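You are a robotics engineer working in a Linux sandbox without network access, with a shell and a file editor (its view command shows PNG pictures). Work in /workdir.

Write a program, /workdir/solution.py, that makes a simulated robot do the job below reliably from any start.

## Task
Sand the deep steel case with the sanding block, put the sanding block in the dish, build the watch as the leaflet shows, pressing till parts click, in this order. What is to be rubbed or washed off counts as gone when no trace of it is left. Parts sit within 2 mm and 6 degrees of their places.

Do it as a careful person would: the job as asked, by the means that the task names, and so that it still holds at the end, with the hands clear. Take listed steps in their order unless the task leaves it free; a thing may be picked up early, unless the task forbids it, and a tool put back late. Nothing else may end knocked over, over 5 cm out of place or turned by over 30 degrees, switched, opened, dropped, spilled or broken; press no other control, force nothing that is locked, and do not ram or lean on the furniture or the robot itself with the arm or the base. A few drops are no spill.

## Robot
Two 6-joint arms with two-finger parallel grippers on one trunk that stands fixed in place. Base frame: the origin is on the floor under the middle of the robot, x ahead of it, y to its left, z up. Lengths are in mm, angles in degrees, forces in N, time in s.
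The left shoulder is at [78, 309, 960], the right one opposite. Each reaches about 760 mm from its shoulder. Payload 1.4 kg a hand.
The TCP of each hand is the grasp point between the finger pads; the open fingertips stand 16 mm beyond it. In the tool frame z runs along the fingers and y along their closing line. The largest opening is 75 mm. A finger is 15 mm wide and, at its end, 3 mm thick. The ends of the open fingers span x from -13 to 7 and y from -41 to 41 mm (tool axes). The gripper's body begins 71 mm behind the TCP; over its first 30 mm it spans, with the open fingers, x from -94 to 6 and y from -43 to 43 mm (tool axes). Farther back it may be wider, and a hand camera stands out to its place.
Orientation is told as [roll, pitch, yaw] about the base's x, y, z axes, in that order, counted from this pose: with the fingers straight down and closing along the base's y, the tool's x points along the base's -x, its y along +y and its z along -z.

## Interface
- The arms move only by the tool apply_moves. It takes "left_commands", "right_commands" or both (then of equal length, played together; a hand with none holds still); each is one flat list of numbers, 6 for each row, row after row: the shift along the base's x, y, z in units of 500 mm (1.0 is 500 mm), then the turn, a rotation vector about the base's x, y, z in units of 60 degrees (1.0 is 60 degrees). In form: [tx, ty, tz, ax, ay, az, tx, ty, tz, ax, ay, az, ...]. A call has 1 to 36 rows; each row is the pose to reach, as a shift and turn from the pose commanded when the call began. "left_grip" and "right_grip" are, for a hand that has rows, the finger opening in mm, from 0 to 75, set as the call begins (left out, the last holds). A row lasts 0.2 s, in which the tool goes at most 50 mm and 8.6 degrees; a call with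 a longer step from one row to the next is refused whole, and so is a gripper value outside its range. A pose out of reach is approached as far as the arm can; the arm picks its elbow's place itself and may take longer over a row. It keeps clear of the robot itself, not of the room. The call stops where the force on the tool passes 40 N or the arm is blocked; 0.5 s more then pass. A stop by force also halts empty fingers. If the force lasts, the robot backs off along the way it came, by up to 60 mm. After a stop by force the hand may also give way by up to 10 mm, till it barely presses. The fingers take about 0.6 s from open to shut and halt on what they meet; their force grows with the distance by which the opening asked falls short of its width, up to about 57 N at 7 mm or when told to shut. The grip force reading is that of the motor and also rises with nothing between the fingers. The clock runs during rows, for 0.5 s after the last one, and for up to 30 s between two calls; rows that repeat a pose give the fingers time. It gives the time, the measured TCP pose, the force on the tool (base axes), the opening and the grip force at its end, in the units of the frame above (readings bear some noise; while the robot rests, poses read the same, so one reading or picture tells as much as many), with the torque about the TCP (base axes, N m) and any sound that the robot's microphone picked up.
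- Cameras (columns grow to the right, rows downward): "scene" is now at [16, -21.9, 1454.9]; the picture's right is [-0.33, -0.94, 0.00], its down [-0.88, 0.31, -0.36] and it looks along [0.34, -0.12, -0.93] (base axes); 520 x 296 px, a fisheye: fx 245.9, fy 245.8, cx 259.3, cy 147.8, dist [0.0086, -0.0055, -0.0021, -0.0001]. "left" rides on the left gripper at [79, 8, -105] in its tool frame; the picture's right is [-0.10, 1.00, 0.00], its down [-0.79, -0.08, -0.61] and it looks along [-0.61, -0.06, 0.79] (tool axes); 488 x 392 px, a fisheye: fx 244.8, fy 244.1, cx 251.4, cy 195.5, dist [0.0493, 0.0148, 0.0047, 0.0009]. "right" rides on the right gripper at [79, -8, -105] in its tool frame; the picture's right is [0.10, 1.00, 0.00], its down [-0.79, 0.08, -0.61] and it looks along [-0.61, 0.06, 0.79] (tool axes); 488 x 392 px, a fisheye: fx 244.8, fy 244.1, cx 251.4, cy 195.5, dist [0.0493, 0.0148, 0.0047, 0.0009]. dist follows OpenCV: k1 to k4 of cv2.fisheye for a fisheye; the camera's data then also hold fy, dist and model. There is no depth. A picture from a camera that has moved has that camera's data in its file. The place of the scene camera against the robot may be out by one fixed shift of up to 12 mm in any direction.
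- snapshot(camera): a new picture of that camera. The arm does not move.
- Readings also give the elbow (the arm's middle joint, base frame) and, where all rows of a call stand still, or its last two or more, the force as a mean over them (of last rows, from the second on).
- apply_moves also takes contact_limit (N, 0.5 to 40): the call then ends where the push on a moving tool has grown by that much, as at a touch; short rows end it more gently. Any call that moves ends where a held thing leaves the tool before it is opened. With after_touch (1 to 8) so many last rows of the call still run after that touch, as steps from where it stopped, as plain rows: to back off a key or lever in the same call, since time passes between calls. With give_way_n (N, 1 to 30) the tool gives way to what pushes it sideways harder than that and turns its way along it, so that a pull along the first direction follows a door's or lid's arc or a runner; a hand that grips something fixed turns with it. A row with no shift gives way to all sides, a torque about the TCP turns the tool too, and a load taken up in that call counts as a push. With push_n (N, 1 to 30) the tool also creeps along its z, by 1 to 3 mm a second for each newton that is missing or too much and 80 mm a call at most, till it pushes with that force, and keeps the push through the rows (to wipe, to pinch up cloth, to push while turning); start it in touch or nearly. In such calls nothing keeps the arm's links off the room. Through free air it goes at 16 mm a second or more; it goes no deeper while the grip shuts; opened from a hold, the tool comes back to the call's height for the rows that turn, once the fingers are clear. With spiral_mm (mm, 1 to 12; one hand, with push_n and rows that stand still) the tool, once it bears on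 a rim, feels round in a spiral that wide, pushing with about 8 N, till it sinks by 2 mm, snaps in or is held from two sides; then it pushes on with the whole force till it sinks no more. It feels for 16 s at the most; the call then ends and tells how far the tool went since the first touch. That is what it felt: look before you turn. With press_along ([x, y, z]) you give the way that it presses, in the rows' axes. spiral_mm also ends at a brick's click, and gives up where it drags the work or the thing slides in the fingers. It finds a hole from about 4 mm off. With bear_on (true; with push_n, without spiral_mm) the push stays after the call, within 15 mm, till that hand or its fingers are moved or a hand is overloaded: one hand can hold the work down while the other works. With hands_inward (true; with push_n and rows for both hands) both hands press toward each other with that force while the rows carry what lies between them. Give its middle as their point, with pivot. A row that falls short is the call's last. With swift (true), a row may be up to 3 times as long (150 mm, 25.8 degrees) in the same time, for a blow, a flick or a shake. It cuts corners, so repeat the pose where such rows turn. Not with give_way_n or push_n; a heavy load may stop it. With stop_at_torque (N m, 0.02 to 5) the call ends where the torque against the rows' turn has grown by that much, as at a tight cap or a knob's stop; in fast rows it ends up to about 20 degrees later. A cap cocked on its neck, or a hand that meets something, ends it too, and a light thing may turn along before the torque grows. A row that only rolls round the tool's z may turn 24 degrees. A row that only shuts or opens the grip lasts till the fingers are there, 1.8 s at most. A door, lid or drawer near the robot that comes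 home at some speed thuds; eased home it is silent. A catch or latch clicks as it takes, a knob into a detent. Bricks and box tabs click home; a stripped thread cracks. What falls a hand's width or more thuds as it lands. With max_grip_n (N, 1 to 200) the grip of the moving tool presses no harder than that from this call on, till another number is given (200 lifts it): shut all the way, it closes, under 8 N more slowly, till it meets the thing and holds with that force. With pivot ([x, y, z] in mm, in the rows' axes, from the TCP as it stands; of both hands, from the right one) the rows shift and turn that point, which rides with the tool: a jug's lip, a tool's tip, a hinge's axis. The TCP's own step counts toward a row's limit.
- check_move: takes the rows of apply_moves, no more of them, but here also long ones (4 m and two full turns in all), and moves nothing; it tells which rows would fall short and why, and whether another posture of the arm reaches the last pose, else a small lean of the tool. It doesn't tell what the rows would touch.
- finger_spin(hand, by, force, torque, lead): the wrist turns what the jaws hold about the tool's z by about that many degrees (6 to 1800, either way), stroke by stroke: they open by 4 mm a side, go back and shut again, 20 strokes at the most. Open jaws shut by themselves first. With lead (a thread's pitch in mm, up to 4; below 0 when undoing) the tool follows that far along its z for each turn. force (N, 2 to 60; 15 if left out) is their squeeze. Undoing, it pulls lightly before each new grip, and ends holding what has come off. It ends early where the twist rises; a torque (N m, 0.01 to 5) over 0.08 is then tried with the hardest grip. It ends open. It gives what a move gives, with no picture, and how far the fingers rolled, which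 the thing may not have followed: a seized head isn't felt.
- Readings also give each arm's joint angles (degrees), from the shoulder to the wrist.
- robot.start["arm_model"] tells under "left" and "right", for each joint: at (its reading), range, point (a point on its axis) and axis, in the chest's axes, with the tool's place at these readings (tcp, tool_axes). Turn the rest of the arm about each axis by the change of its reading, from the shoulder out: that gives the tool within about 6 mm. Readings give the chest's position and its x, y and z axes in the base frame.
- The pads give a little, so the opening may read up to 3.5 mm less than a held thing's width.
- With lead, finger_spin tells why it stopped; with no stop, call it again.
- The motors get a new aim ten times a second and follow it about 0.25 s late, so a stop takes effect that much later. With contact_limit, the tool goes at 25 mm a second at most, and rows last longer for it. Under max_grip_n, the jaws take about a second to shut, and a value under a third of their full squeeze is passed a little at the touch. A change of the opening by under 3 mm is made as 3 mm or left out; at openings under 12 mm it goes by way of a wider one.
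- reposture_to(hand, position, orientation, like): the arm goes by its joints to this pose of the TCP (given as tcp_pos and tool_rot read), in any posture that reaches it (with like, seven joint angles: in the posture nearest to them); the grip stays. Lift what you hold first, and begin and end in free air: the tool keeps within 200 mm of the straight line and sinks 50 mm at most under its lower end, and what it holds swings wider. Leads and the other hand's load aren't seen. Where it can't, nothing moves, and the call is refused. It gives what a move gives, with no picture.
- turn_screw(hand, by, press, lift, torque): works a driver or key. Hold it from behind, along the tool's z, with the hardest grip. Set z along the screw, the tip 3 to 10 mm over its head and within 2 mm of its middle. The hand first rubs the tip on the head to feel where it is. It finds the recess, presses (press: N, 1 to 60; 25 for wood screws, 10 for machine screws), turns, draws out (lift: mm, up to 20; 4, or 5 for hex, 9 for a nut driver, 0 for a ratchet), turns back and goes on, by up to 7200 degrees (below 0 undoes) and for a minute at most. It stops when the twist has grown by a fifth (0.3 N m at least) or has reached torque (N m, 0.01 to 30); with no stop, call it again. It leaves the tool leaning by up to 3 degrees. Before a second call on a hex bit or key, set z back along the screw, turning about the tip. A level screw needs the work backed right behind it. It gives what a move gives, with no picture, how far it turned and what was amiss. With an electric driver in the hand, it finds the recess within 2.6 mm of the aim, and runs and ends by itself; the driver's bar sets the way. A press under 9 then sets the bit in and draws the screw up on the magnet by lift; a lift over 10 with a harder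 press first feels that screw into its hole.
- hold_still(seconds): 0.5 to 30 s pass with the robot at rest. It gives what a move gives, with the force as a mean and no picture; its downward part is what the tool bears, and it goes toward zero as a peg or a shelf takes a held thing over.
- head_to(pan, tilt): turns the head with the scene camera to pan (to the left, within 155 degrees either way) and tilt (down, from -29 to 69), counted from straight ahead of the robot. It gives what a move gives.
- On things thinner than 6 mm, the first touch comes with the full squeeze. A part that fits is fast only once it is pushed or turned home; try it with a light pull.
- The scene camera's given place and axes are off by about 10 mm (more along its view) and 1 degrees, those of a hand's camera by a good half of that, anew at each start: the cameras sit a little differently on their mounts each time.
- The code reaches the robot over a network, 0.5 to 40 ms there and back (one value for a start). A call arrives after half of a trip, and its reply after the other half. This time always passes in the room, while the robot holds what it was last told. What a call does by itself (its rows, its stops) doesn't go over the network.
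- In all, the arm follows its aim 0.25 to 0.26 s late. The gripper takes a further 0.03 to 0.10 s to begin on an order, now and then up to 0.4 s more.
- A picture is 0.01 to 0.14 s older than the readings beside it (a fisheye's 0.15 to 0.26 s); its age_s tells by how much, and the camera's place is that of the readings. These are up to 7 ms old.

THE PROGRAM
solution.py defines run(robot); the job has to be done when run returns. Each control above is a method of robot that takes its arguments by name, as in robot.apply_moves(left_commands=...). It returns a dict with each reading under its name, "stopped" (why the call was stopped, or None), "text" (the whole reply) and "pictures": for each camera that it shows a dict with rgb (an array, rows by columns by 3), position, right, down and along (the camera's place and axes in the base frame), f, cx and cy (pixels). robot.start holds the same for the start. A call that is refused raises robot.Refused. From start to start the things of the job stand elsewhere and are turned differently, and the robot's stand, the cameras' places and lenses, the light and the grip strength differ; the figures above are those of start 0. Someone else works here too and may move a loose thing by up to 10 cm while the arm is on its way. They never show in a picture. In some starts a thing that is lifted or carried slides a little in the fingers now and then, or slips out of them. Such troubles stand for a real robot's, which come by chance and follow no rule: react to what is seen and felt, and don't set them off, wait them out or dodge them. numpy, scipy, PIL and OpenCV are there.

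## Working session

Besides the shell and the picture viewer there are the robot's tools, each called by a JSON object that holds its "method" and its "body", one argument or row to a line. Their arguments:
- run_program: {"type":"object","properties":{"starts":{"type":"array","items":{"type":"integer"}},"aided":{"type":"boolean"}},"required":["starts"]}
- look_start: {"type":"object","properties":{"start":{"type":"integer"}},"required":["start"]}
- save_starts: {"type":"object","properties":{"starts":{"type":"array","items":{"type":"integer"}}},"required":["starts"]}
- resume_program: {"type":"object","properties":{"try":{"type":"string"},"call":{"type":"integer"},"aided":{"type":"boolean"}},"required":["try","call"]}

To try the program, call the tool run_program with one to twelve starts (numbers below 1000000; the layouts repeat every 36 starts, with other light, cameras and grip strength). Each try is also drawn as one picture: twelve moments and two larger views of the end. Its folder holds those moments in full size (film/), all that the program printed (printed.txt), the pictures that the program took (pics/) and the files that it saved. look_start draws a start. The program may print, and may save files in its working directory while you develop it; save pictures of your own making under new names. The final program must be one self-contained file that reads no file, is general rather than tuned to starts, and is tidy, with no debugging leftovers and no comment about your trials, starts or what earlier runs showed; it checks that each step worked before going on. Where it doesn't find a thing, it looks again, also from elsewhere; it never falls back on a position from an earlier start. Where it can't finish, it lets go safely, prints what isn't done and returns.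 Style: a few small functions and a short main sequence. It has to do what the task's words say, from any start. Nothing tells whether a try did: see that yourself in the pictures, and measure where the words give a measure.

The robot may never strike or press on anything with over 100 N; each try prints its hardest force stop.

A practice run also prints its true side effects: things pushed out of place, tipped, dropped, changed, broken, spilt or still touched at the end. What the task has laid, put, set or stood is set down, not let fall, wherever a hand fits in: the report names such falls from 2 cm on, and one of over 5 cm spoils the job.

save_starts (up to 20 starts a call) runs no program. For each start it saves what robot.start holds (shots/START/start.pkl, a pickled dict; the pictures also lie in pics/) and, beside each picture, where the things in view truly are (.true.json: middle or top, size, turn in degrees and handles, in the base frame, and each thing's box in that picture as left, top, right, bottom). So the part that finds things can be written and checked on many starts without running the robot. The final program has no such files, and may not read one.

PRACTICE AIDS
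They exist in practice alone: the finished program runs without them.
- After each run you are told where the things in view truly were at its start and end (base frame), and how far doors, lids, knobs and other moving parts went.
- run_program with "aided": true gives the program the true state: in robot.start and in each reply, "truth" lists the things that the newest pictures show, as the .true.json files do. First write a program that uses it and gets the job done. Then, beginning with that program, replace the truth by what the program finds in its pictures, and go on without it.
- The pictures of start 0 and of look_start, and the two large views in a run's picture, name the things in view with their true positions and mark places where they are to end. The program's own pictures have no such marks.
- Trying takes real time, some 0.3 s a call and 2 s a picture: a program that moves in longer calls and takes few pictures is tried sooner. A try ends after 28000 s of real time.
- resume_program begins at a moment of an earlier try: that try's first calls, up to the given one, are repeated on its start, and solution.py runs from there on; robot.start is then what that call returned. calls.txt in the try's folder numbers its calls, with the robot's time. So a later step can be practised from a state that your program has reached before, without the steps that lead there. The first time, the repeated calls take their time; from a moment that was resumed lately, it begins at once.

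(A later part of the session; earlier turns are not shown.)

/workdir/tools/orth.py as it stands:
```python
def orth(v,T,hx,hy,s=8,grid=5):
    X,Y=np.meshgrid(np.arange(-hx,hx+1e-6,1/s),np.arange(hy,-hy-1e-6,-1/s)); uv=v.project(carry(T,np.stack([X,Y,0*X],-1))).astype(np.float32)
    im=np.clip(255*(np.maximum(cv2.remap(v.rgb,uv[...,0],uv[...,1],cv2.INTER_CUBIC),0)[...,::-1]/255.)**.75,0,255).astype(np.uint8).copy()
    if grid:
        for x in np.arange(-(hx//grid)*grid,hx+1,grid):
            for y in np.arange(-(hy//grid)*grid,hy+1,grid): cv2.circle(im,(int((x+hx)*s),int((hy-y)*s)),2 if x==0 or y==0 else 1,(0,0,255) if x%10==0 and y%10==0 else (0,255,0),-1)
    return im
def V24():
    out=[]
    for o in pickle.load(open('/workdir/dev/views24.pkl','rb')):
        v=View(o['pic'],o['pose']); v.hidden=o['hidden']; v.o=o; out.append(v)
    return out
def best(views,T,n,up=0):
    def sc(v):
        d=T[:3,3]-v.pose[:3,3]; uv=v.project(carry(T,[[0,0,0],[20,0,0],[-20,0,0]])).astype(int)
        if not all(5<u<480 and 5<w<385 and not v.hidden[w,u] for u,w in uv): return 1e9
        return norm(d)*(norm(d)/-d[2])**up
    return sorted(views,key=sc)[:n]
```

```bash
cd /workdir && cat src/50_bench.py src/35_search.py
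```

```text
# ------------------------------------------------------------------ what lies where

FOUND = .45  # the score from which a thing counts as seen


class Bench:
    """The arms, the things and the bare places of the table."""

    def __init__(self, robot):
        self.arms = [Arm(robot, side) for side in ("left", "right")]
        self.holder, self.case, self.block = make_holder(), make_case(), make_block()
        self.board, self.rest, self.dish = self.trays = make_trays()
        self.ring, self.dial, self.glass, self.bezel = self.round_parts = make_round_parts()
        self.buckle, self.tail = self.straps = make_straps()
        self.parts = [self.block, self.tail, self.buckle, self.dial, self.ring, self.bezel, self.glass]  # not yet fitted
        self.things = [make_shelf(), self.holder, self.case, *self.loose]
        self.bare = np.zeros(GRID.shape[:2], np.uint8)
        self.glances = cycle(((0, 0), (-70, 70), (50, -70), (-70, -70), (50, 70)))  # each search looks from elsewhere
        self.active = None

    @property
    def loose(self):
        return [*self.trays, *self.parts]

    @property
    def loaded(self):
        return [arm for arm in self.arms if arm.load]

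    @property
    def clicks(self):
        return sum(arm.clicks for arm in self.arms)

    def fitted(self, part):
        self.parts.remove(part)
        for arm in self.arms:
            arm.clicks = 0

    def use(self, arm):
        if arm is not self.active:
            self.arms[arm is self.arms[0]].park()
            self.active = arm

    def holding(self, thing):
        return next((arm for arm in self.arms if arm.load is thing), None)

    def others(self, thing):
        return [other for other in self.things if other is not thing and other.pose is not None]

    def look(self, arm):
        """Takes a picture and sets by it the arm's errors, its load, the things nearby and the bare places."""
        view = arm.look()
        if not arm.tied:
            arm.balance = view.balance = colour_balance(view)
        if arm.load:
            arm.load.pose = arm.pose @ arm.held
        self.tie(arm, view)
        if arm.load:
            self.watch_load(view, arm)
        if self.holder in view.things:
            self.locate_case(view)
        for thing in self.loose:
            if thing.pose is not None and thing is not arm.load and norm(thing.middle - arm.pose[:3, 3]) < 150:
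                self.detect([view], thing, anywhere=False)
        if arm.tied:
            points = level(TABLE)
            bare = (view.sharpness(points) > .1) & (view.sample(view.project(points), view.materials["table"]) > .5)
            self.bare |= cv2.morphologyEx(bare.astype(np.uint8), cv2.MORPH_OPEN, np.ones((4, 4)))
        return view

    def tie(self, arm, view):
        """The holder is fixed, level and square to the table: it shows how the arm's readings are off."""
        def fit(guess):
            return view.fit(holder, guess, (10, 10, 10, 3, 3, 3), (14, 8, 5, 3, 2, 2), self.others(holder))

        holder = self.holder
        seen = fit(holder.pose) if arm.tied else best_of(fit(guess.pose) for guess in likely_poses(view, holder, TABLE))
        if .5 < seen.quality < .88:  # its long edges may fit though it lies farther along
            shifted = best_of(fit(seen.pose @ at(y=along)) for along in (-12, 12))
            seen = shifted if shifted.quality > seen.quality + .04 else seen
        if seen.quality < .62 or view.shows(view.project(carry(seen.pose, holder.edges[:, :3]))).mean() < .55:
            return
        if holder.pose is None:
            holder.pose = at(*seen.pose[:2, 3], TABLE, 15 * round(yaw_of(seen.pose) / 15))
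            self.case.pose = holder.pose @ at(z=CASE_FOOT)
        arm.anchor(view, seen, holder.pose)
        arm.tied = True
        view.things.append(holder)

    def locate_case(self, view):
        """The case has some play between the holder's pins."""
        case = self.case
        if apart(view.pose, case.pose) < 170:
            quality, pose, _ = view.fit(case, case.pose, (1.5, 1.5, .1, .1, .1, .1), (4, 3, 2, 2), self.others(case))
            if quality > .6 and apart(pose, self.holder.pose) < 3:
                case.pose = at(*.6 * (pose - case.pose)[:2, 3]) @ case.pose

    def at_seat(self, part):
        return part.pose is not None and not self.holding(part) and apart(part.pose, self.case.pose @ part.seat) < 8

    def seated(self, part, pose):
        gap = (inv(self.case.pose @ part.seat) @ pose)[:3, 3]
        return norm(gap[:2]) < 3 and abs(gap[2]) < 2

    def match(self, view, thing, guess, spread):
        """Fits a loose thing near a guess; the quality also tells how well it is seen and how its colours agree."""
        others = self.others(thing)
        guess = view.vote(thing, guess, others)
        if thing is self.dial:
            guess = turned_to_twelve(view, guess)
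        quality, pose, _ = view.fit(thing, guess, spread, (4, 3, 2, 2), others)
        if thing is self.glass and (apart(pose, self.case.pose) < 35 or tilt_of(pose) > 12):  # other edges pass for it
            return Fit(0.0, pose)
        core = carry(pose, (thing.edges[:, :3] + thing.centre) / 2)
        if thing in self.parts and any(other.covers(core).mean() > .7 for other in others if other in self.parts):
            return Fit(0.0, pose)
        shown = np.clip(view.sharpness(carry(pose, thing.edges[:, :3])) / .8, 0, 1).mean()
        colours = .5 + likeness(view, thing, pose) / 2 if thing.looks else np.sqrt(quality)
        return Fit(quality * shown ** .3 * colours, pose)

    def fit(self, view, thing, guess, ground):
        """The same where it can rest: in its seat or on the ground, a map of heights."""
        if thing in self.trays:
            if np.mean(ground[cells(carry(guess, thing.edges[:, :3]))] > 0) > .3:
                return Fit(0.0, guess)
            return self.match(view, thing, guess, (6, 6, 4, 1.5, 1.5, 5))
        if thing.seat is not None and apart(self.case.pose @ thing.seat, guess) < 6:
            seat = self.case.pose @ thing.seat
            fit = self.match(view, thing, levelled(guess, seat[2, 3]), (3, 3, .3, .5, .5, 3))
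            if fit.quality > FOUND and self.seated(thing, fit.pose):
                return fit
        on, beside = (resting(thing, guess, heights) for heights in (ground, cv2.erode(ground, np.ones((5, 5)))))
        height = .5 if self.board in view.things and on[2, 3] > TABLE + 10 and thing in self.round_parts else 1.5
        return best_of(self.match(view, thing, rest, (6, 6, height, 1, 1, 5) if tilt_of(rest) < 1 else (6, 6, 3, 4, 4, 5))
                       for rest in [on, beside][:1 + (abs(on - beside).max() > .1)]
                       if abs(carry(rest, thing.centre) - carry(guess, thing.centre))[2] < 11)

    def detect(self, views, thing, anywhere=True):
        """Looks for a thing in these views, at its last place or anywhere around; tells whether it shows."""
        if thing is self.glass and self.at_seat(thing):  # there it can only be felt
            return False
        above = self.loose[self.loose.index(thing):] + [arm.load for arm in self.arms]
        ground = height_map([other for other in self.others(thing) if other not in above])
        guesses = [(view, fit) for view in views for z in thing.levels * anywhere
                   for fit in likely_poses(view, thing, TABLE + z)
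                   if thing.pose is None or apart(fit.pose, thing.pose) < 230]
        guesses = [(view, fit.pose) for view, fit in sorted(guesses, key=lambda guess: -guess[1].quality)[:24]]
        guesses = [(view, thing.pose) for view in views if thing.pose is not None] + guesses
        fits = [(view, self.fit(view, thing, guess, ground)) for view, guess in guesses]
        fits += [(view, glass_on_table(view)) for view in views if thing is self.glass]
        best, seen_in = Fit(FOUND, None), None
        for view, (quality, pose, _) in fits:
            if quality and thing.pose is not None and unmoved(pose, thing.pose):
                quality += .1
            if quality > best.quality:
                best, seen_in = Fit(quality, pose), view
        if seen_in:
            thing.pose = best.pose
            seen_in.things.append(thing)
        return bool(seen_in)

    def watch_load(self, view, arm):
        """Measures how the thing sits in the fingers, where it may have slid."""
        thing = arm.load
        thing.pose = arm.pose @ arm.held
        others = self.others(thing)
        still = view.fit(thing, thing.pose, (.8, .8, .8, 1, 1, 1.5), (2, 2, 2), others)
        slid = view.fit(thing, view.vote(thing, thing.pose, others), (2, 2, 2.5, 5, 5, 2), (5, 3, 2, 2), others)
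        faint = thing is self.glass and apart(thing.pose, self.case.pose) < 40  # the case's rim looks much like it
        quality, pose, _ = slid if slid.quality > max(still.quality + (.3 if faint else .08), .5) else still
        if quality > .3:
            thing.pose, arm.held = pose, inv(arm.pose) @ pose

    def heights(self, skip):
        """Two maps of heights over the table: of the known things, and of what else may stand there."""
        hidden = (self.bare == 0) & (height_map(self.others(None)) == 0)
        depth = CELL * cv2.distanceTransform(hidden.astype(np.uint8), cv2.DIST_L2, 5).clip(0, 200)
        behind = np.inf if self.holder.pose is None else self.holder.pose[0, 3] + 60
        unknown = np.clip(2.3 * (depth - 3), 0, np.where(GRID[..., 0] > behind, 270, 26))
        return height_map(self.others(skip)), unknown


# ------------------------------------------------------------------ searching

CELL = 2.0
GRID = np.stack(np.meshgrid(np.arange(100, 800, CELL), np.arange(-650, 550, CELL), indexing="ij"), -1)


def cells(points):
    """Indices of the map's cells under these points."""
    index = np.clip((points[..., :2] - GRID[0, 0]) / CELL + .5, 0, np.subtract(GRID.shape[:2], 1)).astype(int)
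    return index[..., 0], index[..., 1]


def level(z):
    return np.dstack([GRID, np.full(GRID.shape[:2], z)])


def agreement(thing, shares):
    """How well the shares of the materials along a thing's outlines agree with its looks."""
    return np.prod([share if wanted else (1 - .7 * share) ** 2 for (*_, wanted), share in zip(thing.looks, shares)], 0)


def by_colours(view, thing, pixels, clear):
    """Rows of x, y, yaw and how well the colours there agree with the thing's looks; pixels are those of the map."""
    maps = {material: np.where(clear, view.sample(pixels, view.materials[material]), .3) for material, *_ in thing.looks}
    material, points, _ = thing.looks[0]
    starts = GRID[maps[material] > .5]
    starts, found = starts[::len(starts) // 2500 + 1], []
    for yaw in thing.yaws:
        spin = turn([0, 0, yaw])[:2, :2].T
        origins = starts - points[0] @ spin
        shares = [maps[material][cells(origins[:, None] + spots @ spin)].mean(1) for material, spots, _ in thing.looks]
        found.append(np.c_[origins, np.full(len(origins), yaw), agreement(thing, shares)])
    return np.vstack(found)


def slopes(picture):
    """A map's gradients, as complex numbers."""
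    picture = cv2.GaussianBlur(picture, (0, 0), .6)
    return np.gradient(picture, axis=0) + 1j * np.gradient(picture, axis=1)


def circled(directions, radius, order):
    """How well a map of directions points to each cell from a circle round it; with order 2, to it or away."""
    offsets = CELL * (np.arange(-14, 15)[:, None] + 1j * np.arange(-14, 15))
    band = np.exp(-(abs(offsets) - radius) ** 2 / 4)
    return fftconvolve(directions, band / band.sum() * np.exp(-1j * order * np.angle(offsets)), "same").real


def by_roundness(view, thing, pixels, clear):
    """The same for a round part that shines or is clear: how well the edges there follow its outline."""
    picture = view.sample(pixels)
    slope = slopes(picture - .85 * picture.mean(2, keepdims=True))
    scores = circled(clear * (slope ** 2).sum(2) / ((abs(slope) ** 2).sum(2) + 1.5), thing.width / 2, 2)
    return np.dstack([GRID, 0 * scores, scores])[scores > .3]


def glass_on_table(view):
    """On the bare table the glass shows only by a faint step to green, which runs all round its rim."""
    points = level(TABLE + 2.5)
    pixels = view.project(points)
    table = view.sample(pixels, cv2.erode(cv2.blur(view.materials["table"], (5, 5)), np.ones((3, 3)))) > .5
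    slope = slopes(view.sample(pixels, cv2.GaussianBlur(np.log(view.rgb + 8) @ np.float32([-25, 100, -75]), (0, 0), 1)))
    scores = circled(table * (view.sharpness(points) > .15) * slope / np.sqrt(abs(slope) ** 2 + .04), 20.5, 1).clip(0)
    near = norm(GRID - GRID.reshape(-1, 2)[scores.argmax()], axis=2) < 5
    return Fit(scores.max() ** 2, at(*np.average(GRID[near], 0, scores[near] ** 6 + 1e-9), TABLE))


def likely_poses(view, thing, z):
    """A few poses at this height where the view looks most like the thing."""
    points, best = level(z + thing.height), []
    found = (by_colours if thing.looks else by_roundness)(view, thing, view.project(points), view.sharpness(points) > .15)
    while len(best) < 6 and found[:, 3].max(initial=0) > .12:
        x, y, yaw, score = found[found[:, 3].argmax()]
        best.append(Fit(score * min(view.sharpness(np.array([[x, y, z]]))[0], 1) ** .3, at(x, y, z, yaw)))
        found = found[(norm(found[:, :2] - [x, y], axis=1) > 12) | (abs(wrap(found[:, 2] - yaw)) > 40)]
    return best


def height_map(things):
    """How high these things stand over the table."""
    heights = np.zeros(GRID.shape[:2], np.float32)
    solids = [carry(thing.pose, solid.corners) for thing in things for solid in thing.solids]
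    for corners in sorted(solids, key=lambda corners: corners[:, 2].mean()):
        outline = np.round((corners[:, 1::-1] - GRID[0, 0, ::-1]) / CELL * 16).astype(np.int32)
        cv2.fillConvexPoly(heights, cv2.convexHull(outline), max(corners[1::2, 2].mean() - TABLE, 1), shift=4)
    return heights


def resting(thing, pose, heights):
    """The pose in which the thing rests on these heights, under or over its given one."""
    middle = thing.edges[:, :2].mean(0)
    sole = np.vstack([(thing.edges[:, :2] - middle) * share for share in (.5, .95)])
    centre = levelled(pose @ at(*middle), TABLE)
    under = heights[cells(carry(centre, np.c_[sole, 0 * sole[:, 0]]))]
    rise_x, rise_y, z = linprog([0, 0, 1], -np.c_[sole, np.ones(len(sole))], -under, bounds=[(-.6, .6)] * 2 + [(0, None)]).x
    return centre @ frame(turn(np.degrees(np.arctan([rise_y, -rise_x, 0]))), z * UP) @ at(*-middle)


def likeness(view, thing, pose):
    """How well the colours at this pose agree with the thing's looks; what is hidden counts half in its favour."""
    shares = []
    for material, points, wanted in thing.looks:
        pixels = view.project(carry(pose, np.c_[points, np.full(len(points), thing.height)]))
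        seen = view.sample(pixels[None], view.materials[material])[0, view.shows(pixels)].clip(0, 1)
        shares.append((seen.sum() + (.7 if wanted else .1)) / (len(seen) + 1))
    return np.sqrt(agreement(thing, shares))


def turned_to_twelve(view, pose):
    """The dial's pose with y toward twelve o'clock, from its hands at ten past ten and its ring of numerals."""
    def brightness(marks):
        radius, angle, z = np.transpose(marks)
        angles = np.radians(yaws[:, None] + angle)
        pixels = view.project(carry(pose, np.dstack([radius * np.cos(angles), radius * np.sin(angles), z + 0 * angles])))
        shown = view.shows(pixels)
        return (view.sample(pixels)[..., 0] * shown).sum(1) / np.maximum(shown.sum(1), 1)

    yaws = np.arange(0, 360, .5)
    hands = brightness([(radius, angle, 6.8) for radius in range(3, 10) for angle in (30, 145)])
    numerals = brightness([(radius, angle, 6.35) for radius in (11.7, 12.7, 13.7) for angle in range(0, 360, 30)])
    return pose @ at(yaw=yaws[np.argmax(gaussian_filter1d(hands + 3 * numerals, 4, mode="wrap"))])


def turned_to_lugs(view, case, pose):
    """The case's pose turned to where its lugs show best; this needs a view along them."""
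    def contrast(yaw):
        outside, inside = (view.sample(view.project(carry(pose @ at(yaw=yaw), lugs[:, :3] + side * lugs[:, 12:15]))[None])[0]
                           for side in (.6, -.6))
        change = ((inside - outside) * LUG).sum(1)
        return (change / np.sqrt(abs(change) + 4)).sum()

    lugs = view.visible_edges(case, pose, ())[0]
    lugs = lugs[norm(lugs[:, :2], axis=1) > 23] * np.r_[np.ones(14), 0, np.ones(3)]
    if len(lugs) < 10:
        return pose
    yaws = np.arange(-12, 12.1, .5)
    return pose @ at(yaw=yaws[np.argmax(gaussian_filter1d([contrast(yaw) for yaw in yaws], 2))])
```

```bash
cd /workdir && cat src/30_view.py src/25_things.py src/60_plan.py
```

```text
# ------------------------------------------------------------------ pictures

TABLE_COLOUR = np.array([130.0, 152.0, 182.0])  # pictures are balanced so that the table looks like this
# Each material's log(red / green), log(blue / green) and log(green), and how much these vary
MATERIALS = {"table": ((-.13, .16, 5.0), (.04, .05, .35)), "yellow": ((.02, -.7, 5.3), (.08, .2, .4)),
             "dark": ((-.03, .05, 4.4), (.04, .07, .3)), "wood": ((.14, -.19, 4.85), (.045, .055, .6)),
             "leather": ((.165, -.03, 4.3), (.05, .045, .35)), "white": ((-.03, .03, 5.45), (.04, .05, .2)),
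             "blue": ((-.3, .45, 4.4), (.11, .13, .35)), "grey": ((.02, -.07, 5.0), (.04, .05, .15))}


def colour_balance(view):
    """The gain that gives the table, the bluest of the large things in view, its colour."""
    colours = view.picture["rgb"][view.hidden == 0] + 1.0
    colours = colours[colours.sum(1) > 200]
    blueness = (colours[:, 2] - colours[:, 0]) / colours.sum(1)
    return TABLE_COLOUR / np.median(colours[blueness > np.percentile(blueness, 85)], 0)


def camera_pose(picture):
    left, _, right = np.linalg.svd(np.array([picture["right"], picture["down"], picture["along"]]).T)
    return frame(left @ right, picture["position"])


class Fit(NamedTuple):
    quality: float  # the share of the thing's edges that show at this pose
    pose: np.ndarray
    certainty: np.ndarray = None  # the inverse of the pose's covariance


def best_of(fits):
    return max(fits, key=lambda fit: fit.quality, default=Fit(0.0, None))


class View:
    """A fisheye picture with the camera's pose in the room."""

    def __init__(self, picture, pose, balance=1.0, angles=None):
        self.picture, self.pose, self.balance, self.angles = picture, pose, balance, angles
        self.things = []  # those that were seen in it
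        self.hidden = (cv2.blur(picture["rgb"].max(2), (5, 5)) < 4).astype(np.uint8)
        self.hidden = cv2.dilate(self.hidden, np.ones((9, 9)))

    @cached_property
    def rgb(self):
        return (self.picture["rgb"] * self.balance).astype(np.float32)

    @cached_property
    def materials(self):
        """For each material, how likely each pixel is of it."""
        red, green, blue = np.log(cv2.GaussianBlur(self.rgb, (0, 0), .6) + 8).transpose(2, 0, 1)
        colour = np.dstack([red - green, blue - green, green])
        likeness = np.array([(1 + (((colour - mean) / spread) ** 2).sum(2) / 4) ** -3
                             for mean, spread in MATERIALS.values()], np.float32)
        return dict(zip(MATERIALS, likeness / (likeness.sum(0) + .004)))

    def project(self, points):
        lens, local = self.picture, carry(inv(self.pose), points)
        radius = np.hypot(local[..., 0], local[..., 1]) + 1e-12
        angle = np.arctan2(radius, local[..., 2])
        scale = angle * np.polyval([*lens["dist"][::-1], 1], angle ** 2) / radius
        return local[..., :2] * scale[..., None] * [lens["f"], lens["fy"]] + [lens["cx"], lens["cy"]]

    def hide(self, corners):
        hull = cv2.convexHull(np.round(self.project(corners)).astype(np.int32))
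        cv2.fillConvexPoly(self.hidden, hull, 1)
        cv2.polylines(self.hidden, [hull], True, 1, 4)

    def shows(self, pixels):
        column, row = np.moveaxis(np.round(pixels).astype(int), -1, 0)
        rows, columns = self.hidden.shape
        inside = (column > 3) & (column < columns - 4) & (row > 3) & (row < rows - 4)
        return inside & (self.hidden[row * inside, column * inside] == 0)

    def sharpness(self, points):
        """How many pixels a square millimetre of a level face covers there."""
        sight = self.pose[:3, 3] - points
        return self.shows(self.project(points)) * self.picture["f"] ** 2 * sight[..., 2] / norm(sight, axis=-1) ** 3

    def sample(self, pixels, image=None):
        return cv2.remap(self.rgb if image is None else image, pixels.astype(np.float32), None, cv2.INTER_CUBIC,
                         borderMode=cv2.BORDER_REPLICATE)

    def visible_edges(self, thing, pose, others):
        """The thing's edge samples that the camera can see, and how many it could see at best."""
        eye = carry(inv(pose), self.pose[:3, 3])
        sight = thing.edges[:, :3] - eye
        edges = thing.edges[(thing.edges[:, 6:9] * sight).sum(1) * (thing.edges[:, 9:12] * sight).sum(1) < 0]
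        for solid in thing.solids:
            edges = edges[~solid.hides(edges[:, :3], eye, -.4)]
        possible = len(edges)
        edges = edges[self.shows(self.project(carry(pose, edges[:, :3])))]
        for other in others:
            back = inv(other.pose)
            for solid in other.solids:
                edges = edges[~solid.hides(carry(back @ pose, edges[:, :3]), carry(back, self.pose[:3, 3]), -.3)]
        return edges, possible

    def contrasts(self, edges, pose, reach):
        """Each edge sample's pixel and normal, and how strongly the edge shows at steps along that normal."""
        points = carry(pose, edges[:, :3])
        pixels = self.project(points)
        along, out = (self.project(points + .1 * edges[:, k:k + 3] @ pose[:3, :3].T) - pixels for k in (3, 12))
        along /= norm(along, axis=1)[:, None] + 1e-12
        normal = along[:, ::-1] * [1, -1]
        normal *= np.sign((out * normal).sum(1))[:, None]
        steps = np.arange(-reach - 2.5, reach + 2.6, .5)
        line = pixels[:, None] + steps[:, None] * normal[:, None]
        profile = np.mean([self.sample(line + side * along[:, None]) for side in (-1.3, 0, 1.3)], 0)
        colour, blur = edges[:, None, 15:], 1.0
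        if colour.max() > 2:
            hue, light = colour - colour.mean(2, keepdims=True), profile.mean(2, keepdims=True)
            hue = hue - profile + light
            colour, blur = 2 * hue / (norm(hue, axis=2, keepdims=True) + 10) + np.interp(light, [55, 100], [.8, 0]), 2.0
        change = -2 * gaussian_filter1d(profile, blur, axis=1, order=1, mode="nearest")
        return pixels, normal, steps, np.where(colour.any(2), (change * colour).sum(2), norm(change, axis=2) / 1.7)

    def trace(self, edges, pose, reach):
        """Looks for each edge sample within so many pixels: gives its place, normal and strength."""
        pixels, normal, steps, score = self.contrasts(edges, pose, reach)
        peaks = np.maximum(score, 0) * (score >= np.roll(score, 1, 1)) * (score > np.roll(score, -1, 1))
        best = 4 + np.argmax((np.sqrt(peaks) * np.exp(-.5 * (steps / reach) ** 2))[:, 4:-4], 1)
        rows = np.arange(len(best))
        before, peak, after = (score[rows, best + k] for k in (-1, 0, 1))
        fine = np.clip(.5 * (before - after) / np.minimum(before - 2 * peak + after, -1e-6), -1, 1)
        return pixels + (steps[best] + .5 * fine)[:, None] * normal, normal, peaks[rows, best]

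    def vote(self, thing, guess, others):
        """Shifts and turns a guess in its own plane to where most edges show."""
        edges, _ = self.visible_edges(thing, guess, others)
        if len(edges) < 6:
            return guess
        pixels, normal, steps, score = self.contrasts(edges, guess, 2 * thing.span[0] + 2)
        centred = guess @ at(*thing.centre)
        rates = [((self.project(carry(centred @ at(*unit), edges[:, :3] - thing.centre)) - pixels) * normal).sum(1)
                 for unit in np.eye(4)[[0, 1, 3]]]
        moves = np.stack(np.meshgrid(*(np.arange(-most, most + .1, .5) for most in thing.span)), -1).reshape(-1, 3)
        index = np.clip(2 * (moves @ rates - steps[0]) + .5, 0, len(steps) - 1).astype(int)
        support = np.tanh(score.clip(0) / 8)[np.arange(len(edges)), index].sum(1)
        x, y, yaw = moves[np.argmax(support * (1 - .06 * ((moves / np.maximum(thing.span, 1)) ** 2).sum(1)))]
        return centred @ at(x, y, 0, yaw) @ at(*-thing.centre)

    def fit(self, thing, guess, spread, reaches=(5, 3, 2, 2), others=()):
        """Fits the thing's edges; spread is the doubt of the guess (shifts, then turns, in its axes)."""
        state, doubt = np.zeros(6), np.array(spread, float) ** -2

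        def pose(values):
            return guess @ frame(turn(values[3:]), values[:3])

        def misses(values):
            return ((self.project(carry(pose(values), edges[:, :3])) - pixels) * normal).sum(1)

        for reach in reaches:
            edges, possible = self.visible_edges(thing, pose(state), others)
            if len(edges) < 6:
                return Fit(0.0, guess, np.diag(doubt))
            pixels, normal, strength = self.trace(edges, pose(state), reach)
            for _ in range(4):
                miss = misses(state)
                slope = np.array([misses(state + 1e-3 * unit) - miss for unit in np.eye(6)]) * 1e3
                weight = np.clip(strength / 8, 0, 1) ** 2 / (1 + (4 * miss / reach) ** 2) ** 2 * 4 / reach ** 2
                certainty = slope * weight @ slope.T + np.diag(doubt)
                state -= np.linalg.solve(certainty, slope @ (weight * miss) + doubt * state)
        found = (abs(misses(state)) < .8) & (strength > 3)
        return Fit(found.sum() / max(len(found), .35 * possible), pose(state), certainty)



CASE_FOOT = 21.7  # how high the holder bears the case
FLOOR, RIM = 2.8, 11.3  # heights in the case
DISH_FLOOR = 4
HALF_TURN, FULL_TURN = range(0, 180, 6), range(0, 360, 6)


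def side_grips(height, places, ways=((0, 0),)):
    """Grips across a long thing; each way is a shift along the closing line and a roll."""
    return [at(x, y, height) @ frame(turn([roll, 0, 0])) @ at(yaw=yaw) for x in places for y, roll in ways for yaw in (0, 180)]


def mirrored(half):
    return np.array([(x, -y) for x, y in half] + [(x, y) for x, y in half[::-1] if y], float)


def make_holder():
    """The holder has the case's middle as its origin; x points to the crown and y to twelve o'clock."""
    return Thing("holder", [
        Prism(rect(-31.7, 31.7, -144.9, 105.1), .6, 5.4, PLATE, LIGHT, PLATE, gap=4),
        Prism(rect(-24.9, 24.9, -22.9, 22.9), 6.8, 21.3, YELLOW, LIGHT, YELLOW),
        Prism(rect(-5.4, 5.4, -138.1, 98.2), 6.8, 21.6, YELLOW, LIGHT, YELLOW, gap=3.5),
        *(Prism(disc(2.6, x, y, 8), 21.4, 28.5) for x in (-17.5, 17.5) for y in (-16.5, 16.5))],
        looks=[("yellow", rect(-2, 2, -130, -35)), ("yellow", rect(-2, 2, 35, 90))], around=[rect(-45, 18, -150, 110)],
        height=19, yaws=range(-45, 46, 3))


def make_shelf():
    """The robot's own plate, on which its arms stand."""
    shelf = Thing("shelf", [Prism(rect(-100, 160, -420, 420), 0, 130)])
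    shelf.pose = at(z=TABLE)
    return shelf


def make_case():
    ring = disc(1, sides=12)
    wall = [Prism(np.array([18.4 * a, 20.8 * a, 20.8 * b, 18.4 * b]), 0, RIM) for a, b in zip(ring, np.roll(ring, -1, 0))]
    lugs = [rect(*sorted((10.9 * x, 13.6 * x)), *sorted((17 * y, 29.6 * y))) for x in (1, -1) for y in (1, -1)]
    return Thing("case", [Prism(disc(19, sides=12), 0, FLOOR), *wall, Prism(rect(21, 26.5, -2.5, 2.5), 2, 7),
                          *(Prism(lug, 1, 5.4) for lug in lugs)],
                 [prism_edges(disc(21.4), 2.4, 9.3, None, None, STEEL), *(flat_edges(lug, 5.4, LUG, 1.3) for lug in lugs)])


def make_trays():
    board = Thing("parts board", [Prism(rect(-67.6, 67.6, -60, 60), 0, 7.6, WOOD, LIGHT, gap=3),
                                  *(Prism(disc(14, x, y, 16), 7.6, 17) for x in (-35, 35) for y in (-28, 28))],
                  looks=[("wood", rect(-62, 62, -54, 54))], around=[rect(-76, 76, -69, 69)], height=7, yaws=HALF_TURN)
    rest = Thing("strap rest", [Prism(rect(-59.7, 59.7, -44.7, 44.7), 0, 8.5, WOOD, LIGHT, gap=3),
                                *(Prism(rect(x - 3, x + 3, -38, 38), 8.5, 17) for x in (-34, 0, 34))],
                 looks=[("wood", rect(-54, 54, -39, 39))], around=[rect(-68, 68, -54, 54)], height=8, yaws=HALF_TURN)
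    walls = [rect(-45, 45, y, y + 4) for y in (-40, 36)] + [rect(x, x + 4, -40, 40) for x in (-45, 41)]
    dish = Thing("dish", [Prism(rounded(44, 39, 17), 0, DISH_FLOOR), *(Prism(wall, DISH_FLOOR, 14) for wall in walls)],
                 [prism_edges(rounded(44.8, 39.4, 17), 0, 15.4, CHINA)],
                 [("white", rounded(39, 34, 14))], [rounded(56, 51, 24)], 13, HALF_TURN)
    return board, rest, dish


def make_block():
    ends = [moved(flat_edges(rect(-20.7, -.4, -11.7, 11.7), 21.1, WOOD), at(yaw=yaw) @ frame(turn([0, 90, 0])))
            for yaw in (0, 180)]
    return Part("sanding block", [Prism(rect(-21.05, 21.05, -12.2, 12.2), 0, 21.9, PLATE)],
                [flat_edges(rect(-17.2, 17.2, -6.7, 6.7), 22.1, YELLOW, 1.5), *ends],
                [("yellow", rect(-14, 14, -4, 4)), ("dark", rect(-20, 20, -11, 11))], [rect(-23, 23, -13, 13)],
                22, HALF_TURN, width=24.5, grips=side_grips(7.5, [0]), force=200)


def make_round_parts():
    def part(name, solids, marks, looks, height, width, grip, seat, drop):
        return Part(name, solids, marks, *looks, height=height, levels=(0, 17), span=(7, 7, 0), width=width,
                    grips=[at(z=grip, yaw=yaw) for yaw in range(0, 360, 15)], seat=at(z=seat), drop=drop)

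    hands = [line_edges(polar(3, angle), polar(length, angle), 6.8, LIGHT, 1) for length, angle in ((14, 30), (9.5, 145))]
    numerals = [line_edges(middle - (0, 1.9), middle + (0, 1.9), 6.35, LIGHT, 1.2)
                for middle in (polar(12.8, 90 - 30 * hour) for hour in (1, 3, 4, 5, 6, 7, 8, 9))]
    face = [("blue", disc(16, sides=16))], [disc(23.5, sides=16)]
    return (part("movement ring", [Prism(disc(18.7), 0, 4.1, WHITE, WHITE)],
                 [flat_edges(disc(14.35)[::-1], 4.1, WHITE)], [], 4, 36.5, .2, FLOOR, 10),
            part("dial", [Prism(disc(18.05), 5.2, 6.35, BLUE, BLUE), Prism(disc(13, sides=16), 0, 5.2)],
                 hands + numerals, face, 6, 36, 2, FLOOR, 8.2),
            part("glass", [Prism(disc(20.28), 1.4, 3.7, VEIL, None, VEIL)], [], [], 3, 39, .3, RIM, 3.5),
            part("bezel", [Prism(disc(22.7), 0, 6.3, EITHER)],
                 [flat_edges(disc(18.75)[::-1], 6.8, GOLD)], [], 6, 45.5, 1.5, RIM - .5, 5))


def make_straps():
    """A strap has the end that goes between the lugs as its origin, and x along it."""
    def strap(name, half, seam, marks, width, grips, side):
        length = half[-1][0]
        stitches = [line_edges((6, 8.8 * y), (seam[0], seam[1] * y), 3.8, LIGHT) for y in (1, -1)]
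        looks = [("leather", rect(x - 12, x + 12, -4, 4)) for x in (length / 2, 16, length - 18)]
        around = [rect(-7, length + 7, -16, 16), rect(-12, -6, -6, 6), rect(length + 6, length + 12, -6, 6)]
        return Part(name, [Prism(mirrored(half), 0, 3.8, LEATHER, None, LEATHER, gap=2)], stitches + marks, looks, around,
                    3, FULL_TURN, (0, 17), (12, 6, 6), width=width, grips=grips, force=9, sink=6,
                    seat=at(0, 24 * side, 0, 90 * side), drop=5.5, aside=7)

    buckle = [line_edges(start, end, 3.2, EITHER) for start, end in
              (((72, 11), (84, 11)), ((72, -11), (84, -11)), ((73, 0), (83, 0)), ((84.2, -11), (84.2, 11)))]
    tail = [(0, 10.75), (100.4, 10.25), (106.7, 7.9), (111.4, 5.1), (114, 0)]
    centred, shifted = [(0, 0), (0, 6), (0, -6)], [(2.3, 0), (-2.3, 0)]  # the buckle's end is too wide for a shift
    return (strap("buckle strap", [(0, 10.8), (72.2, 10.1)], (56, 8.3), buckle, 21.5,
                  side_grips(1.5, range(6, 72, 8), centred) + side_grips(1.5, range(6, 50, 8), shifted), 1),
            strap("tail strap", tail, (100, 8.15), [], 20, side_grips(1.5, range(10, 100, 12), [(0, 0), *shifted]), -1))


# ------------------------------------------------------------------ planning

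LEANS = (-15, -6, 2, 8, 14, 20, 25, 30, 35, 39)
RELAY = 9  # what it costs to set a thing down and take it anew
SHELF_EDGE, SHELF_TOP = 172, 860  # by its own readings, the robot keeps its hands before or over its shelf


def hand_points(width):
    """Points on the hand that meet the things on the table first, and some in its camera's sight."""
    hulls = hand_hulls(width)
    corners = [finger[:4] + share * (finger[4:] - finger[:4]) for finger in (hulls[0], hulls[2])
               for share in (0, .1, .2, .35, .55, .8)]
    middles = [(points[:2] + points[2:]) / 2 for points in corners]
    sight, rail = [(75, 0, -80), (70, 0, -60), (62, 0, -40)], [(0, 53, -65), (0, -53, -65)]
    return np.vstack([*corners, *middles, *hulls[1:], sight, rail])


def pose_costs(arm, poses, width, heights):
    """What speaks against each of these tool poses; infinite where it is out of reach or meets something."""
    def hand_at(tools):
        return np.einsum("nij,pj->npi", tools[:, :3, :3], hand_points(width)) + tools[:, None, :3, 3]

    flat = poses.reshape(-1, 4, 4)
    costs, angles = np.full(len(flat), np.inf), arm.joints(flat)
    room = arm.chain.room(angles)
    wrist = (flat @ [40, 0, -170, 1])[:, :2]
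    near = np.flatnonzero((room > 3) & (norm(wrist - arm.chain.points[0, :2] * [1, -1], axis=1) > 230))
    if len(near):
        flat, (known, unknown) = flat[near], heights
        room = np.minimum(room[near], 5 + arm.chain.room(arm.joints(at(z=CRUISE - TABLE) @ flat)))
        points, as_read = hand_at(flat), hand_at(arm.chain.forward(angles[near])[0])
        off_shelf = np.maximum(as_read[..., 0] - SHELF_EDGE, as_read[..., 2] - SHELF_TOP).min(1)
        hit, close, doubtful, tall = (
            (layer[cells(points)] + TABLE - points[..., 2]).max(1).clip(0) for layer in
            (known, cv2.dilate(known, np.ones((5, 5))), unknown, np.where(unknown > 26, unknown + 10, -99)))
        lean = -np.degrees(np.arcsin(flat[:, 2, 0]))
        cost = ((lean - 8) / 12) ** 2 + 5 * np.clip(1 - room / 18, 0, 1) ** 2 + .5 * (8 - off_shelf).clip(0)
        cost += .2 * close + .3 * hit ** 2 + .1 * doubtful
        for pose in arm.shunned:
            cost += 5 * ((norm((flat - pose)[:, :3, 3], axis=1) < 9) & (norm(turn_of(flat @ inv(pose)), axis=1) < 10))
        costs[near] = np.where((room > 0) & (off_shelf > -6) & (hit < 7) & (tall < 3), cost, np.inf)
    return costs.reshape(poses.shape[:-2])


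def cheapest(bench, poses, width, extra=0.0, skip=None, arms=None):
    """The arm and the tool pose that serve best; an arm that is at work is liked better."""
    heights = bench.heights(skip)
    costs = np.array([pose_costs(arm, poses, width, heights) + extra + .7 * (arm is not bench.active)
                      for arm in arms or bench.arms])
    arm, index = np.unravel_index(costs.argmin(), costs.shape)
    if costs.min() == np.inf:
        raise Trouble("no arm gets there")
    return (arms or bench.arms)[arm], index


def free_spots(bench, thing):
    """A few poses for each yaw where the thing has room on the bare table before the holder."""
    clear = CELL * cv2.distanceTransform(bench.bare & (bench.heights(thing)[0] == 0), cv2.DIST_L2, 5)
    middles = GRID[::10, ::10].reshape(-1, 2)
    middles = middles[(middles[:, 0] < bench.holder.pose[0, 3] - 50) & (abs(middles[:, 1]) < 260)]
    points, spots, arm = thing.edges[:, :2], [], bench.holding(thing)
    stilts = max(-carry(inv(arm.held), TIP)[2], 0) if arm else 0  # the fingers may reach below it
    for yaw in range(0, 360, 30):
        pose = at(0, 0, TABLE + stilts, yaw) @ at(*-thing.corners.mean(0)[:2])
        room = clear[cells(middles[:, None] + points @ pose[:2, :2].T + pose[:2, 3])].min(1)
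        order = np.argsort(norm(middles - [340, 0], axis=1) - 6 * np.minimum(room, 25))
        spots += [at(*middles[k]) @ pose for k in order[room[order] > 14][:25:8]]
    return np.array(spots)


def route(bench, thing, places, extra=0.0, then=()):
    """The arm, its hold (the tool's pose on the thing) and the index of the place to go for.

    Where no hold serves both ends, a free spot to change the hold at is given instead of the index.
    A hold that also serves for one place of each set in then is liked better.
    """
    def costs(arm, poses, holds):
        return pose_costs(arm, poses[:, None] @ holds, thing.width + 9, heights)

    def best(goals, toll):
        choices = [(np.inf, None, None, None)]
        for arm, (holds, first) in starts.items():
            total = first + costs(arm, goals, holds) + np.reshape(toll, (-1, 1))
            goal, hold = np.unravel_index(total.argmin(), total.shape)
            choices.append((total.min(), arm, holds[hold], goal))
        return min(choices, key=lambda choice: choice[0])

    heights = bench.heights(thing)
    every = np.array([grip @ fingertips(0, lean) for grip in thing.grips for lean in LEANS])
    starts = {arm: (inv(arm.held)[None], np.zeros(1)) for arm in bench.arms if arm.load is thing}
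    for arm in [] if starts else bench.arms:
        first = costs(arm, thing.pose[None], every)[0] + .7 * (arm is not bench.active)
        first += np.repeat([norm((grip[:2, 3] - thing.centre[:2]) / (25, 3)) ** 2 + tilt_of(grip) / 3
                            for grip in thing.grips], len(LEANS))
        first += .5 * (norm(turn_of(inv(arm.pose) @ thing.pose @ every), axis=1) > 4)
        first += sum(np.minimum(costs(arm, later, every).min(0) / len(then), RELAY) for later in then)
        if first.min() < np.inf:
            keep = np.argsort(first)[:min(90, np.isfinite(first).sum())]
            starts[arm] = every[keep], first[keep]
    cost, arm, hold, index = best(places, extra)
    spots = free_spots(bench, thing) if cost > RELAY + 3 else []
    if len(spots):
        onward = np.min([(costs(arm, spots, every) + (costs(arm, places, every) + np.reshape(extra, (-1, 1))).min(0)).min(1)
                         for arm in bench.arms], 0)
        relay = best(spots, onward + RELAY)
        if relay[0] < cost:
            return relay[1], relay[2], spots[relay[3]]
    if cost == np.inf:
        raise Trouble(f"no hold on the {thing.name} serves")
    return arm, hold, int(index)
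```

```bash
cd /workdir && cat tools/new.py && cat src/20_shapes.py && wc -l dev/*.py | tail -3
```

```text
import sys,glob; sys.path.insert(0,'/workdir/tools')
from ld import *
for _f in sorted(glob.glob('/workdir/src/*.py')): exec(compile(open(_f).read(),_f,'exec'))
np.set_printoptions(linewidth=200,suppress=True)
def r1(x): return np.round(x,1)
def r2(x): return np.round(x,2)
exec(open('/workdir/tools/orth.py').read())
def table_gain(rgb):
    c=rgb[:200].reshape(-1,3).astype(float); c=c[c.sum(1)>150]; b=(c[:,2]-c[:,0])/c.sum(1); return TABLE_COLOUR/np.median(c[b>np.percentile(b,75)],0)
def V24():
    out=[]; G={}
    O=pickle.load(open('/workdir/dev/views24.pkl','rb'))
    for o in O: G.setdefault((o['start'],o['side']),[]).append(table_gain(o['pic']['rgb']))
    for o in O:
        v=View(o['pic'],o['pose'],np.median(G[o['start'],o['side']],0)); v.hidden|=o['hidden']; v.o=o; out.append(v)
    return out
def mark(v,thing,pose,others=(),reach=2):
    e,_=v.visible_edges(thing,pose,others)
    if len(e)==0: return
    p,n,s=v.trace(e,pose,reach); q=v.project(carry(pose,e[:,:3])); v.marks=getattr(v,'marks',[])+[(q,(abs(((q-p)*n).sum(1))<.8)&(s>3))]
def draw(v,scale=3,crop=None,at=None,size=60):
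    im=cv2.resize(np.clip(255*(v.rgb[...,::-1]/255.)**.75,0,255).astype(np.uint8),None,fx=scale,fy=scale,interpolation=cv2.INTER_CUBIC)
    for q,good in getattr(v,'marks',[]):
        for a,g in zip(q,good): cv2.circle(im,tuple(np.round((a+.5)*scale-.5).astype(int)),1 if scale>2.4 else 0,(0,255,0) if g else (0,0,255),-1)
    if at is not None:
        c=v.project(at[:3,3]); im=cv2.getRectSubPix(im,(int(2*size*scale),int(1.6*size*scale)),tuple(float(a) for a in np.round((c+.5)*scale-.5)))
    im=im[::-1,::-1]
    if crop: im=im[int(crop[1]*scale):int(crop[3]*scale),int(crop[0]*scale):int(crop[2]*scale)]
    return im.copy()
def tune(views,build,p0,sig={},free=None,rounds=(3,2,2),dflt=1.5):
    """fit shape parameters; each view has .T (thing pose), optional .others; free = per-view spread of the pose"""
    keys=list(p0); x0=np.array([p0[k] for k in keys],float); x=x0.copy(); S=np.array([sig.get(k,dflt) for k in keys]); D=lambda x:dict(zip(keys,x))
    for v in views: v.d=np.zeros(6)
    P=lambda v,d:v.T@frame(turn(d[3:]),d[:3]); F=np.array(free if free else [1e-3]*6,float)**-2
    for reach in rounds:
        t=build(D(x)); ts=[build(D(x+1e-4*e)) for e in np.eye(len(x))]; dP=np.array([(u.edges[:,:3]-t.edges[:,:3])/1e-4 for u in ts])
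        t.edges=np.c_[t.edges]; index={tuple(r):i for i,r in enumerate(t.edges)}; xb=x.copy(); obs=[]
        for v in views:
            e,_=v.visible_edges(t,P(v,v.d),getattr(v,'others',()))
            obs.append((np.array([index[tuple(r)] for r in e]),*v.trace(e,P(v,v.d),reach)) if len(e)>5 else None)
        for it in range(4):
            H=np.diag(S**-2.); g=(x-x0)/S**2; back=[]; R=[]; W=[]
            for v,o in zip(views,obs):
                if o is None: back.append(None); continue
                idx,uv,n,st=o; X=t.edges[idx,:3]+np.tensordot(x-xb,dP[:,idx],1); res=lambda X,d:((v.project(carry(P(v,d),X))-uv)*n).sum(1); r=res(X,v.d)
                Jp=np.array([(res(X+.01*d[idx],v.d)-r)/.01 for d in dP]).T; Jc=np.array([(res(X,v.d+1e-3*e)-r)/1e-3 for e in np.eye(6)]).T
                w=np.clip(st/8,0,1)**2/(1+(4*r/reach)**2)**2*4/reach**2
                A=Jc.T@(w[:,None]*Jc)+np.diag(F); B=Jc.T@(w[:,None]*Jp); a=Jc.T@(w*r)+F*v.d; Ai=inv(A)
                H+=Jp.T@(w[:,None]*Jp)-B.T@Ai@B; g+=Jp.T@(w*r)-B.T@Ai@a; back.append((Ai,B,a)); R+=list(abs(r)); W+=list((abs(r)<.8)&(st>3))
            dx=-np.linalg.solve(H,g); x+=dx
            for v,b in zip(views,back):
                if b: v.d=v.d-b[0]@(b[2]+b[1]@dx)
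    print(t.name,len(views),'med',r2(np.median(R)),'q',r2(np.mean(W)),' '.join(f'{k}={a:.2f}({b:.2f})' for k,a,b in zip(keys,x,np.sqrt(np.diag(inv(H))))))
    t=build(D(x))
    for v in views: v.marks=[]; v.fitted=P(v,v.d); mark(v,t,v.fitted,getattr(v,'others',()))
    return D(x)
NAMES={'holder':'deep steel case','case':'deep steel case','parts board':'watch parts board','dial':'dial movement','glass':'domed watch glass','bezel':'fluted bezel'}
def true_pose(name,T):
    t=T.get(NAMES.get(name,name))
    if t is None or 'centre' not in t: return None
    x,y,z=t['centre']; yaw=t.get('yaw',0); foot=t['foot_top_z'][0]
    if name=='holder': return at(x-2.2,y,740,0)
    if name=='case': return at(x,y,761.7,yaw+90)@at(-2.2)
    if name=='tail strap': return at(x,y,z-1.8,yaw)@at(-56.7)
    if name=='buckle strap': return at(x,y,z-2,yaw+180)@at(-42.7)
    if name=='dial': return at(x,y,foot,yaw+90)
    return at(x,y,foot,yaw)
def merged(L):
    T={}
    for e in L: T.update(e['truth'])
    return T
def view_of(e,pose=None,balance=None):
    v=View(e['pic'],e['pose'] if pose is None else pose,e['balance'] if balance is None else balance,e.get('angles')); v.e=e
    for hull in hand_hulls(e['width'])[:-1]: v.hide(carry(v.pose@inv(e['mount']),hull))
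    return v

_START0=pickle.load(open('/workdir/shots/0/start.pkl','rb'))
def fake_arm(side,mount):
    f=Arm.find_mount; Arm.find_mount=lambda s,p:mount
    a=Arm(type('R',(),{'start':_START0}),side); Arm.find_mount=f; return a

def all_things():
    T=[make_holder(),make_case(),*make_trays(),make_block(),*make_round_parts(),*make_straps()]
    return {t.name:t for t in T}
THINGS=all_things()
def last_fit(e,name,best=True):
    F=[f for f in e['fits'] if f[0]==name]; f=max(F,key=lambda f:f[3]) if best else F[-1]; return f
def shot(run,start,i,name,scale=4,size=55,marks=True,pose=None,_C={}):
    if (run,start) not in _C: _C[run,start]=load(run,start)
    e=_C[run,start][i]; f=last_fit(e,name) if pose is None else (name,pose,pose,0,e['pose']); v=view_of(e,f[4])
    if marks:
        oth=[]
        for n,p in e['things'].items():
            if p is not None and n not in (name,'shelf'): t=all_things()[n]; t.pose=p; oth.append(t)
        mark(v,THINGS[name],f[2],oth)
    im=draw(v,scale,at=f[2]@at(*THINGS[name].corners.mean(0)),size=size); cv2.putText(im,f'{start}#{i} q{f[3]:.2f}',(3,14),0,.5,(0,0,255),1); return im

def fake_bench(holder):
    A=Arm; globals()['Arm']=lambda r,s:type('A',(),{'load':None,'side':s})()
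    b=Bench(None); globals()['Arm']=A
    b.holder.pose=holder; b.case.pose=holder@at(z=CASE_FOOT); return b
MID = {'glass': 2.6, 'movement ring': 2.25, 'dial': 3.6, 'bezel': 3.5, 'sanding block': 11, 'dish': 7.2, 'parts board': 9.5, 'strap rest': 8.5}
def true_holder(L):
    c=next(e['truth']['deep steel case'] for e in L if 'deep steel case' in e['truth'])['centre']
    return np.array([round((c[0]-22)/50)*50+19.8, round(c[1]/50)*50, 740])
def err(name,pose,truth,H,H0):
    t=truth.get(NAMES.get(name,name))
    if t is None or 'centre' not in t or pose is None: return None
    mid=carry(pose,{'tail strap':(56.7,0,1.8),'buckle strap':(42.7,0,2),'case':(2.2,0,5.9)}.get(name,(0,0,MID.get(name,0))))
    dy=wrap(yaw_of(pose)-t.get('yaw',0)-{'dial':90,'case':90,'buckle strap':180}.get(name,0))
    if name not in ('dial','tail strap','buckle strap'): dy=(dy+90)%180-90
    if name in ('glass','bezel','movement ring'): dy=0
    return np.r_[mid-H[:3,3]-(t['centre']-H0),dy]

# ------------------------------------------------------------------ shapes

# How the colour changes from outside an edge to inside it
YELLOW, WOOD, BLUE, WHITE = (.5, .5, -1), (.7, 0, -.7), (-.8, 0, .4), (0, .2, .6)
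LIGHT, DARK, PLATE, LEATHER = (.33, .33, .33), (-.33, -.33, -.33), (0, 0, -1), (.7, -1, -.1)
STEEL, LUG, CHINA, GOLD, EITHER = (-.5, -.5, 1), (-.3, -.3, 1), (.7, .2, -.3), (.6, .4, -.2), (0, 0, 0)
VEIL = (130, 135, 130)  # not a change, but the colour that the glass draws its background to


def prism_edges(outline, foot, top, rim=None, crease=None, base=None, gap=2.5):
    """Samples of a prism's top outline, of its top edges seen from the front and of its foot.

    Each row holds a point, its tangent, two normals (the edge shows where just one of them faces
    the camera), the way out and the colour change.
    """
    rows = []
    for start, end in zip(outline, np.roll(outline, -1, 0)):
        along = np.r_[(end - start) / norm(end - start), 0]
        out = np.cross(along, UP)
        count = max(1, round(norm(end - start) / gap))
        for share in (np.arange(count) + .5) / count:
            point = start + share * (end - start)
            kinds = ((top, UP, out, out + UP, rim), (top, UP, -out, out, crease), (foot, out, -UP, out - UP, base))
            rows += [[*point, z, *along, *one, *other, *way, *colour]
                     for z, one, other, way, colour in kinds if colour]
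    return np.reshape(rows, (-1, 18))


def flat_edges(outline, z, colour, gap=2.5):
    """Samples of an outline that is drawn on a level face."""
    return prism_edges(outline, z, z, colour, colour, gap=gap)


def line_edges(start, end, z, colour, half_width=.7):
    """Samples of both sides of a thin line on a level face."""
    side = np.subtract(end, start)[::-1] * [1, -1] * half_width / norm(np.subtract(end, start))
    return flat_edges(np.array([start + side, end + side, end - side, start - side]), z, colour, 2)


def moved(edges, pose):
    return np.c_[carry(pose, edges[:, :3]), edges[:, 3:15] @ np.kron(np.eye(4), pose[:3, :3].T), edges[:, 15:]]


class Prism:
    """A convex solid, given by its outline (counterclockwise) and heights, and the edges it shows."""

    def __init__(self, outline, foot, top, *colours, **options):
        self.edges = prism_edges(outline, foot, top, *colours, **options)
        self.corners = np.array([[*point, z] for point in outline for z in (foot, top)])
        out = (np.roll(outline, -1, 0) - outline) @ [[0, -1], [1, 0]]
        out /= norm(out, axis=1)[:, None]
        self.normals = np.vstack([UP, -UP, np.c_[out, np.zeros(len(out))]])
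        self.offsets = np.r_[top, -foot, (out * outline).sum(1)]

    def hides(self, points, eye, grow):
        """Which points have this solid between them and the eye."""
        height = points @ self.normals.T - self.offsets - grow
        rate = (eye - points) @ self.normals.T
        cross = -height / np.where(abs(rate) < 1e-9, 1e-9, rate)
        enter = np.where(rate < 0, cross, 0).max(1, initial=0)
        return enter < np.where(rate >= 0, cross, 1).min(1, initial=1)


def spots(outline, gap=5):
    """Points along an outline."""
    return prism_edges(outline, 0, 0, EITHER, gap=gap)[:, :2]


class Thing:
    """A rigid thing. Its frame lies in its foot; pose is None until it is found.

    It is searched at these yaws by its looks, which are (material, outline) pairs at the given height,
    and by the outlines around it, which are free of the first of those materials. A guess of its pose
    may be off by span (mm, mm, degrees).
    """

    def __init__(self, name, solids, marks=(), looks=(), around=(), height=0.0, yaws=(0,), levels=(0,), span=(7, 7, 6)):
        self.name, self.solids = name, solids
        self.edges = np.vstack([solid.edges for solid in solids] + list(marks))
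        self.corners = np.reshape([corner for solid in solids for corner in solid.corners], (-1, 3))
        self.looks = [(material, spots(outline), True) for material, outline in looks]
        self.looks += [(looks[0][0], spots(outline), False) for outline in around]
        self.height, self.yaws, self.levels, self.span = height, yaws, levels, span
        self.centre = (self.corners.min(0, initial=99) + self.corners.max(0, initial=-99)) / 2
        self.pose = None

    @property
    def middle(self):
        return carry(self.pose, self.centre)

    def covers(self, points):
        """Which points lie in its bounding box or just over it."""
        return (abs(carry(inv(self.pose), points) - self.centre) < np.ptp(self.corners, axis=0) / 2 + (0, 0, 8)).all(1)


class Part(Thing):
    """A thing to be gripped, with this width and force, at one of its grips (frames for the fingertips).

    The fingers may sink so far below a grip. A part of the watch has a seat on the case. It is let go
    by drop above that, and comes down from so far aside (along its x) as it needs to clear the bezel.
    """

    def __init__(self, *shape, width, grips, force=15, sink=0.0, seat=None, drop=0.0, aside=0.0, **search):
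        super().__init__(*shape, **search)
        self.width, self.grips, self.force, self.sink = width, grips, force, sink
        self.seat, self.drop, self.aside = seat, drop, aside
    15 dev/y2.py
    10 dev/yaws.py
  3108 total
```

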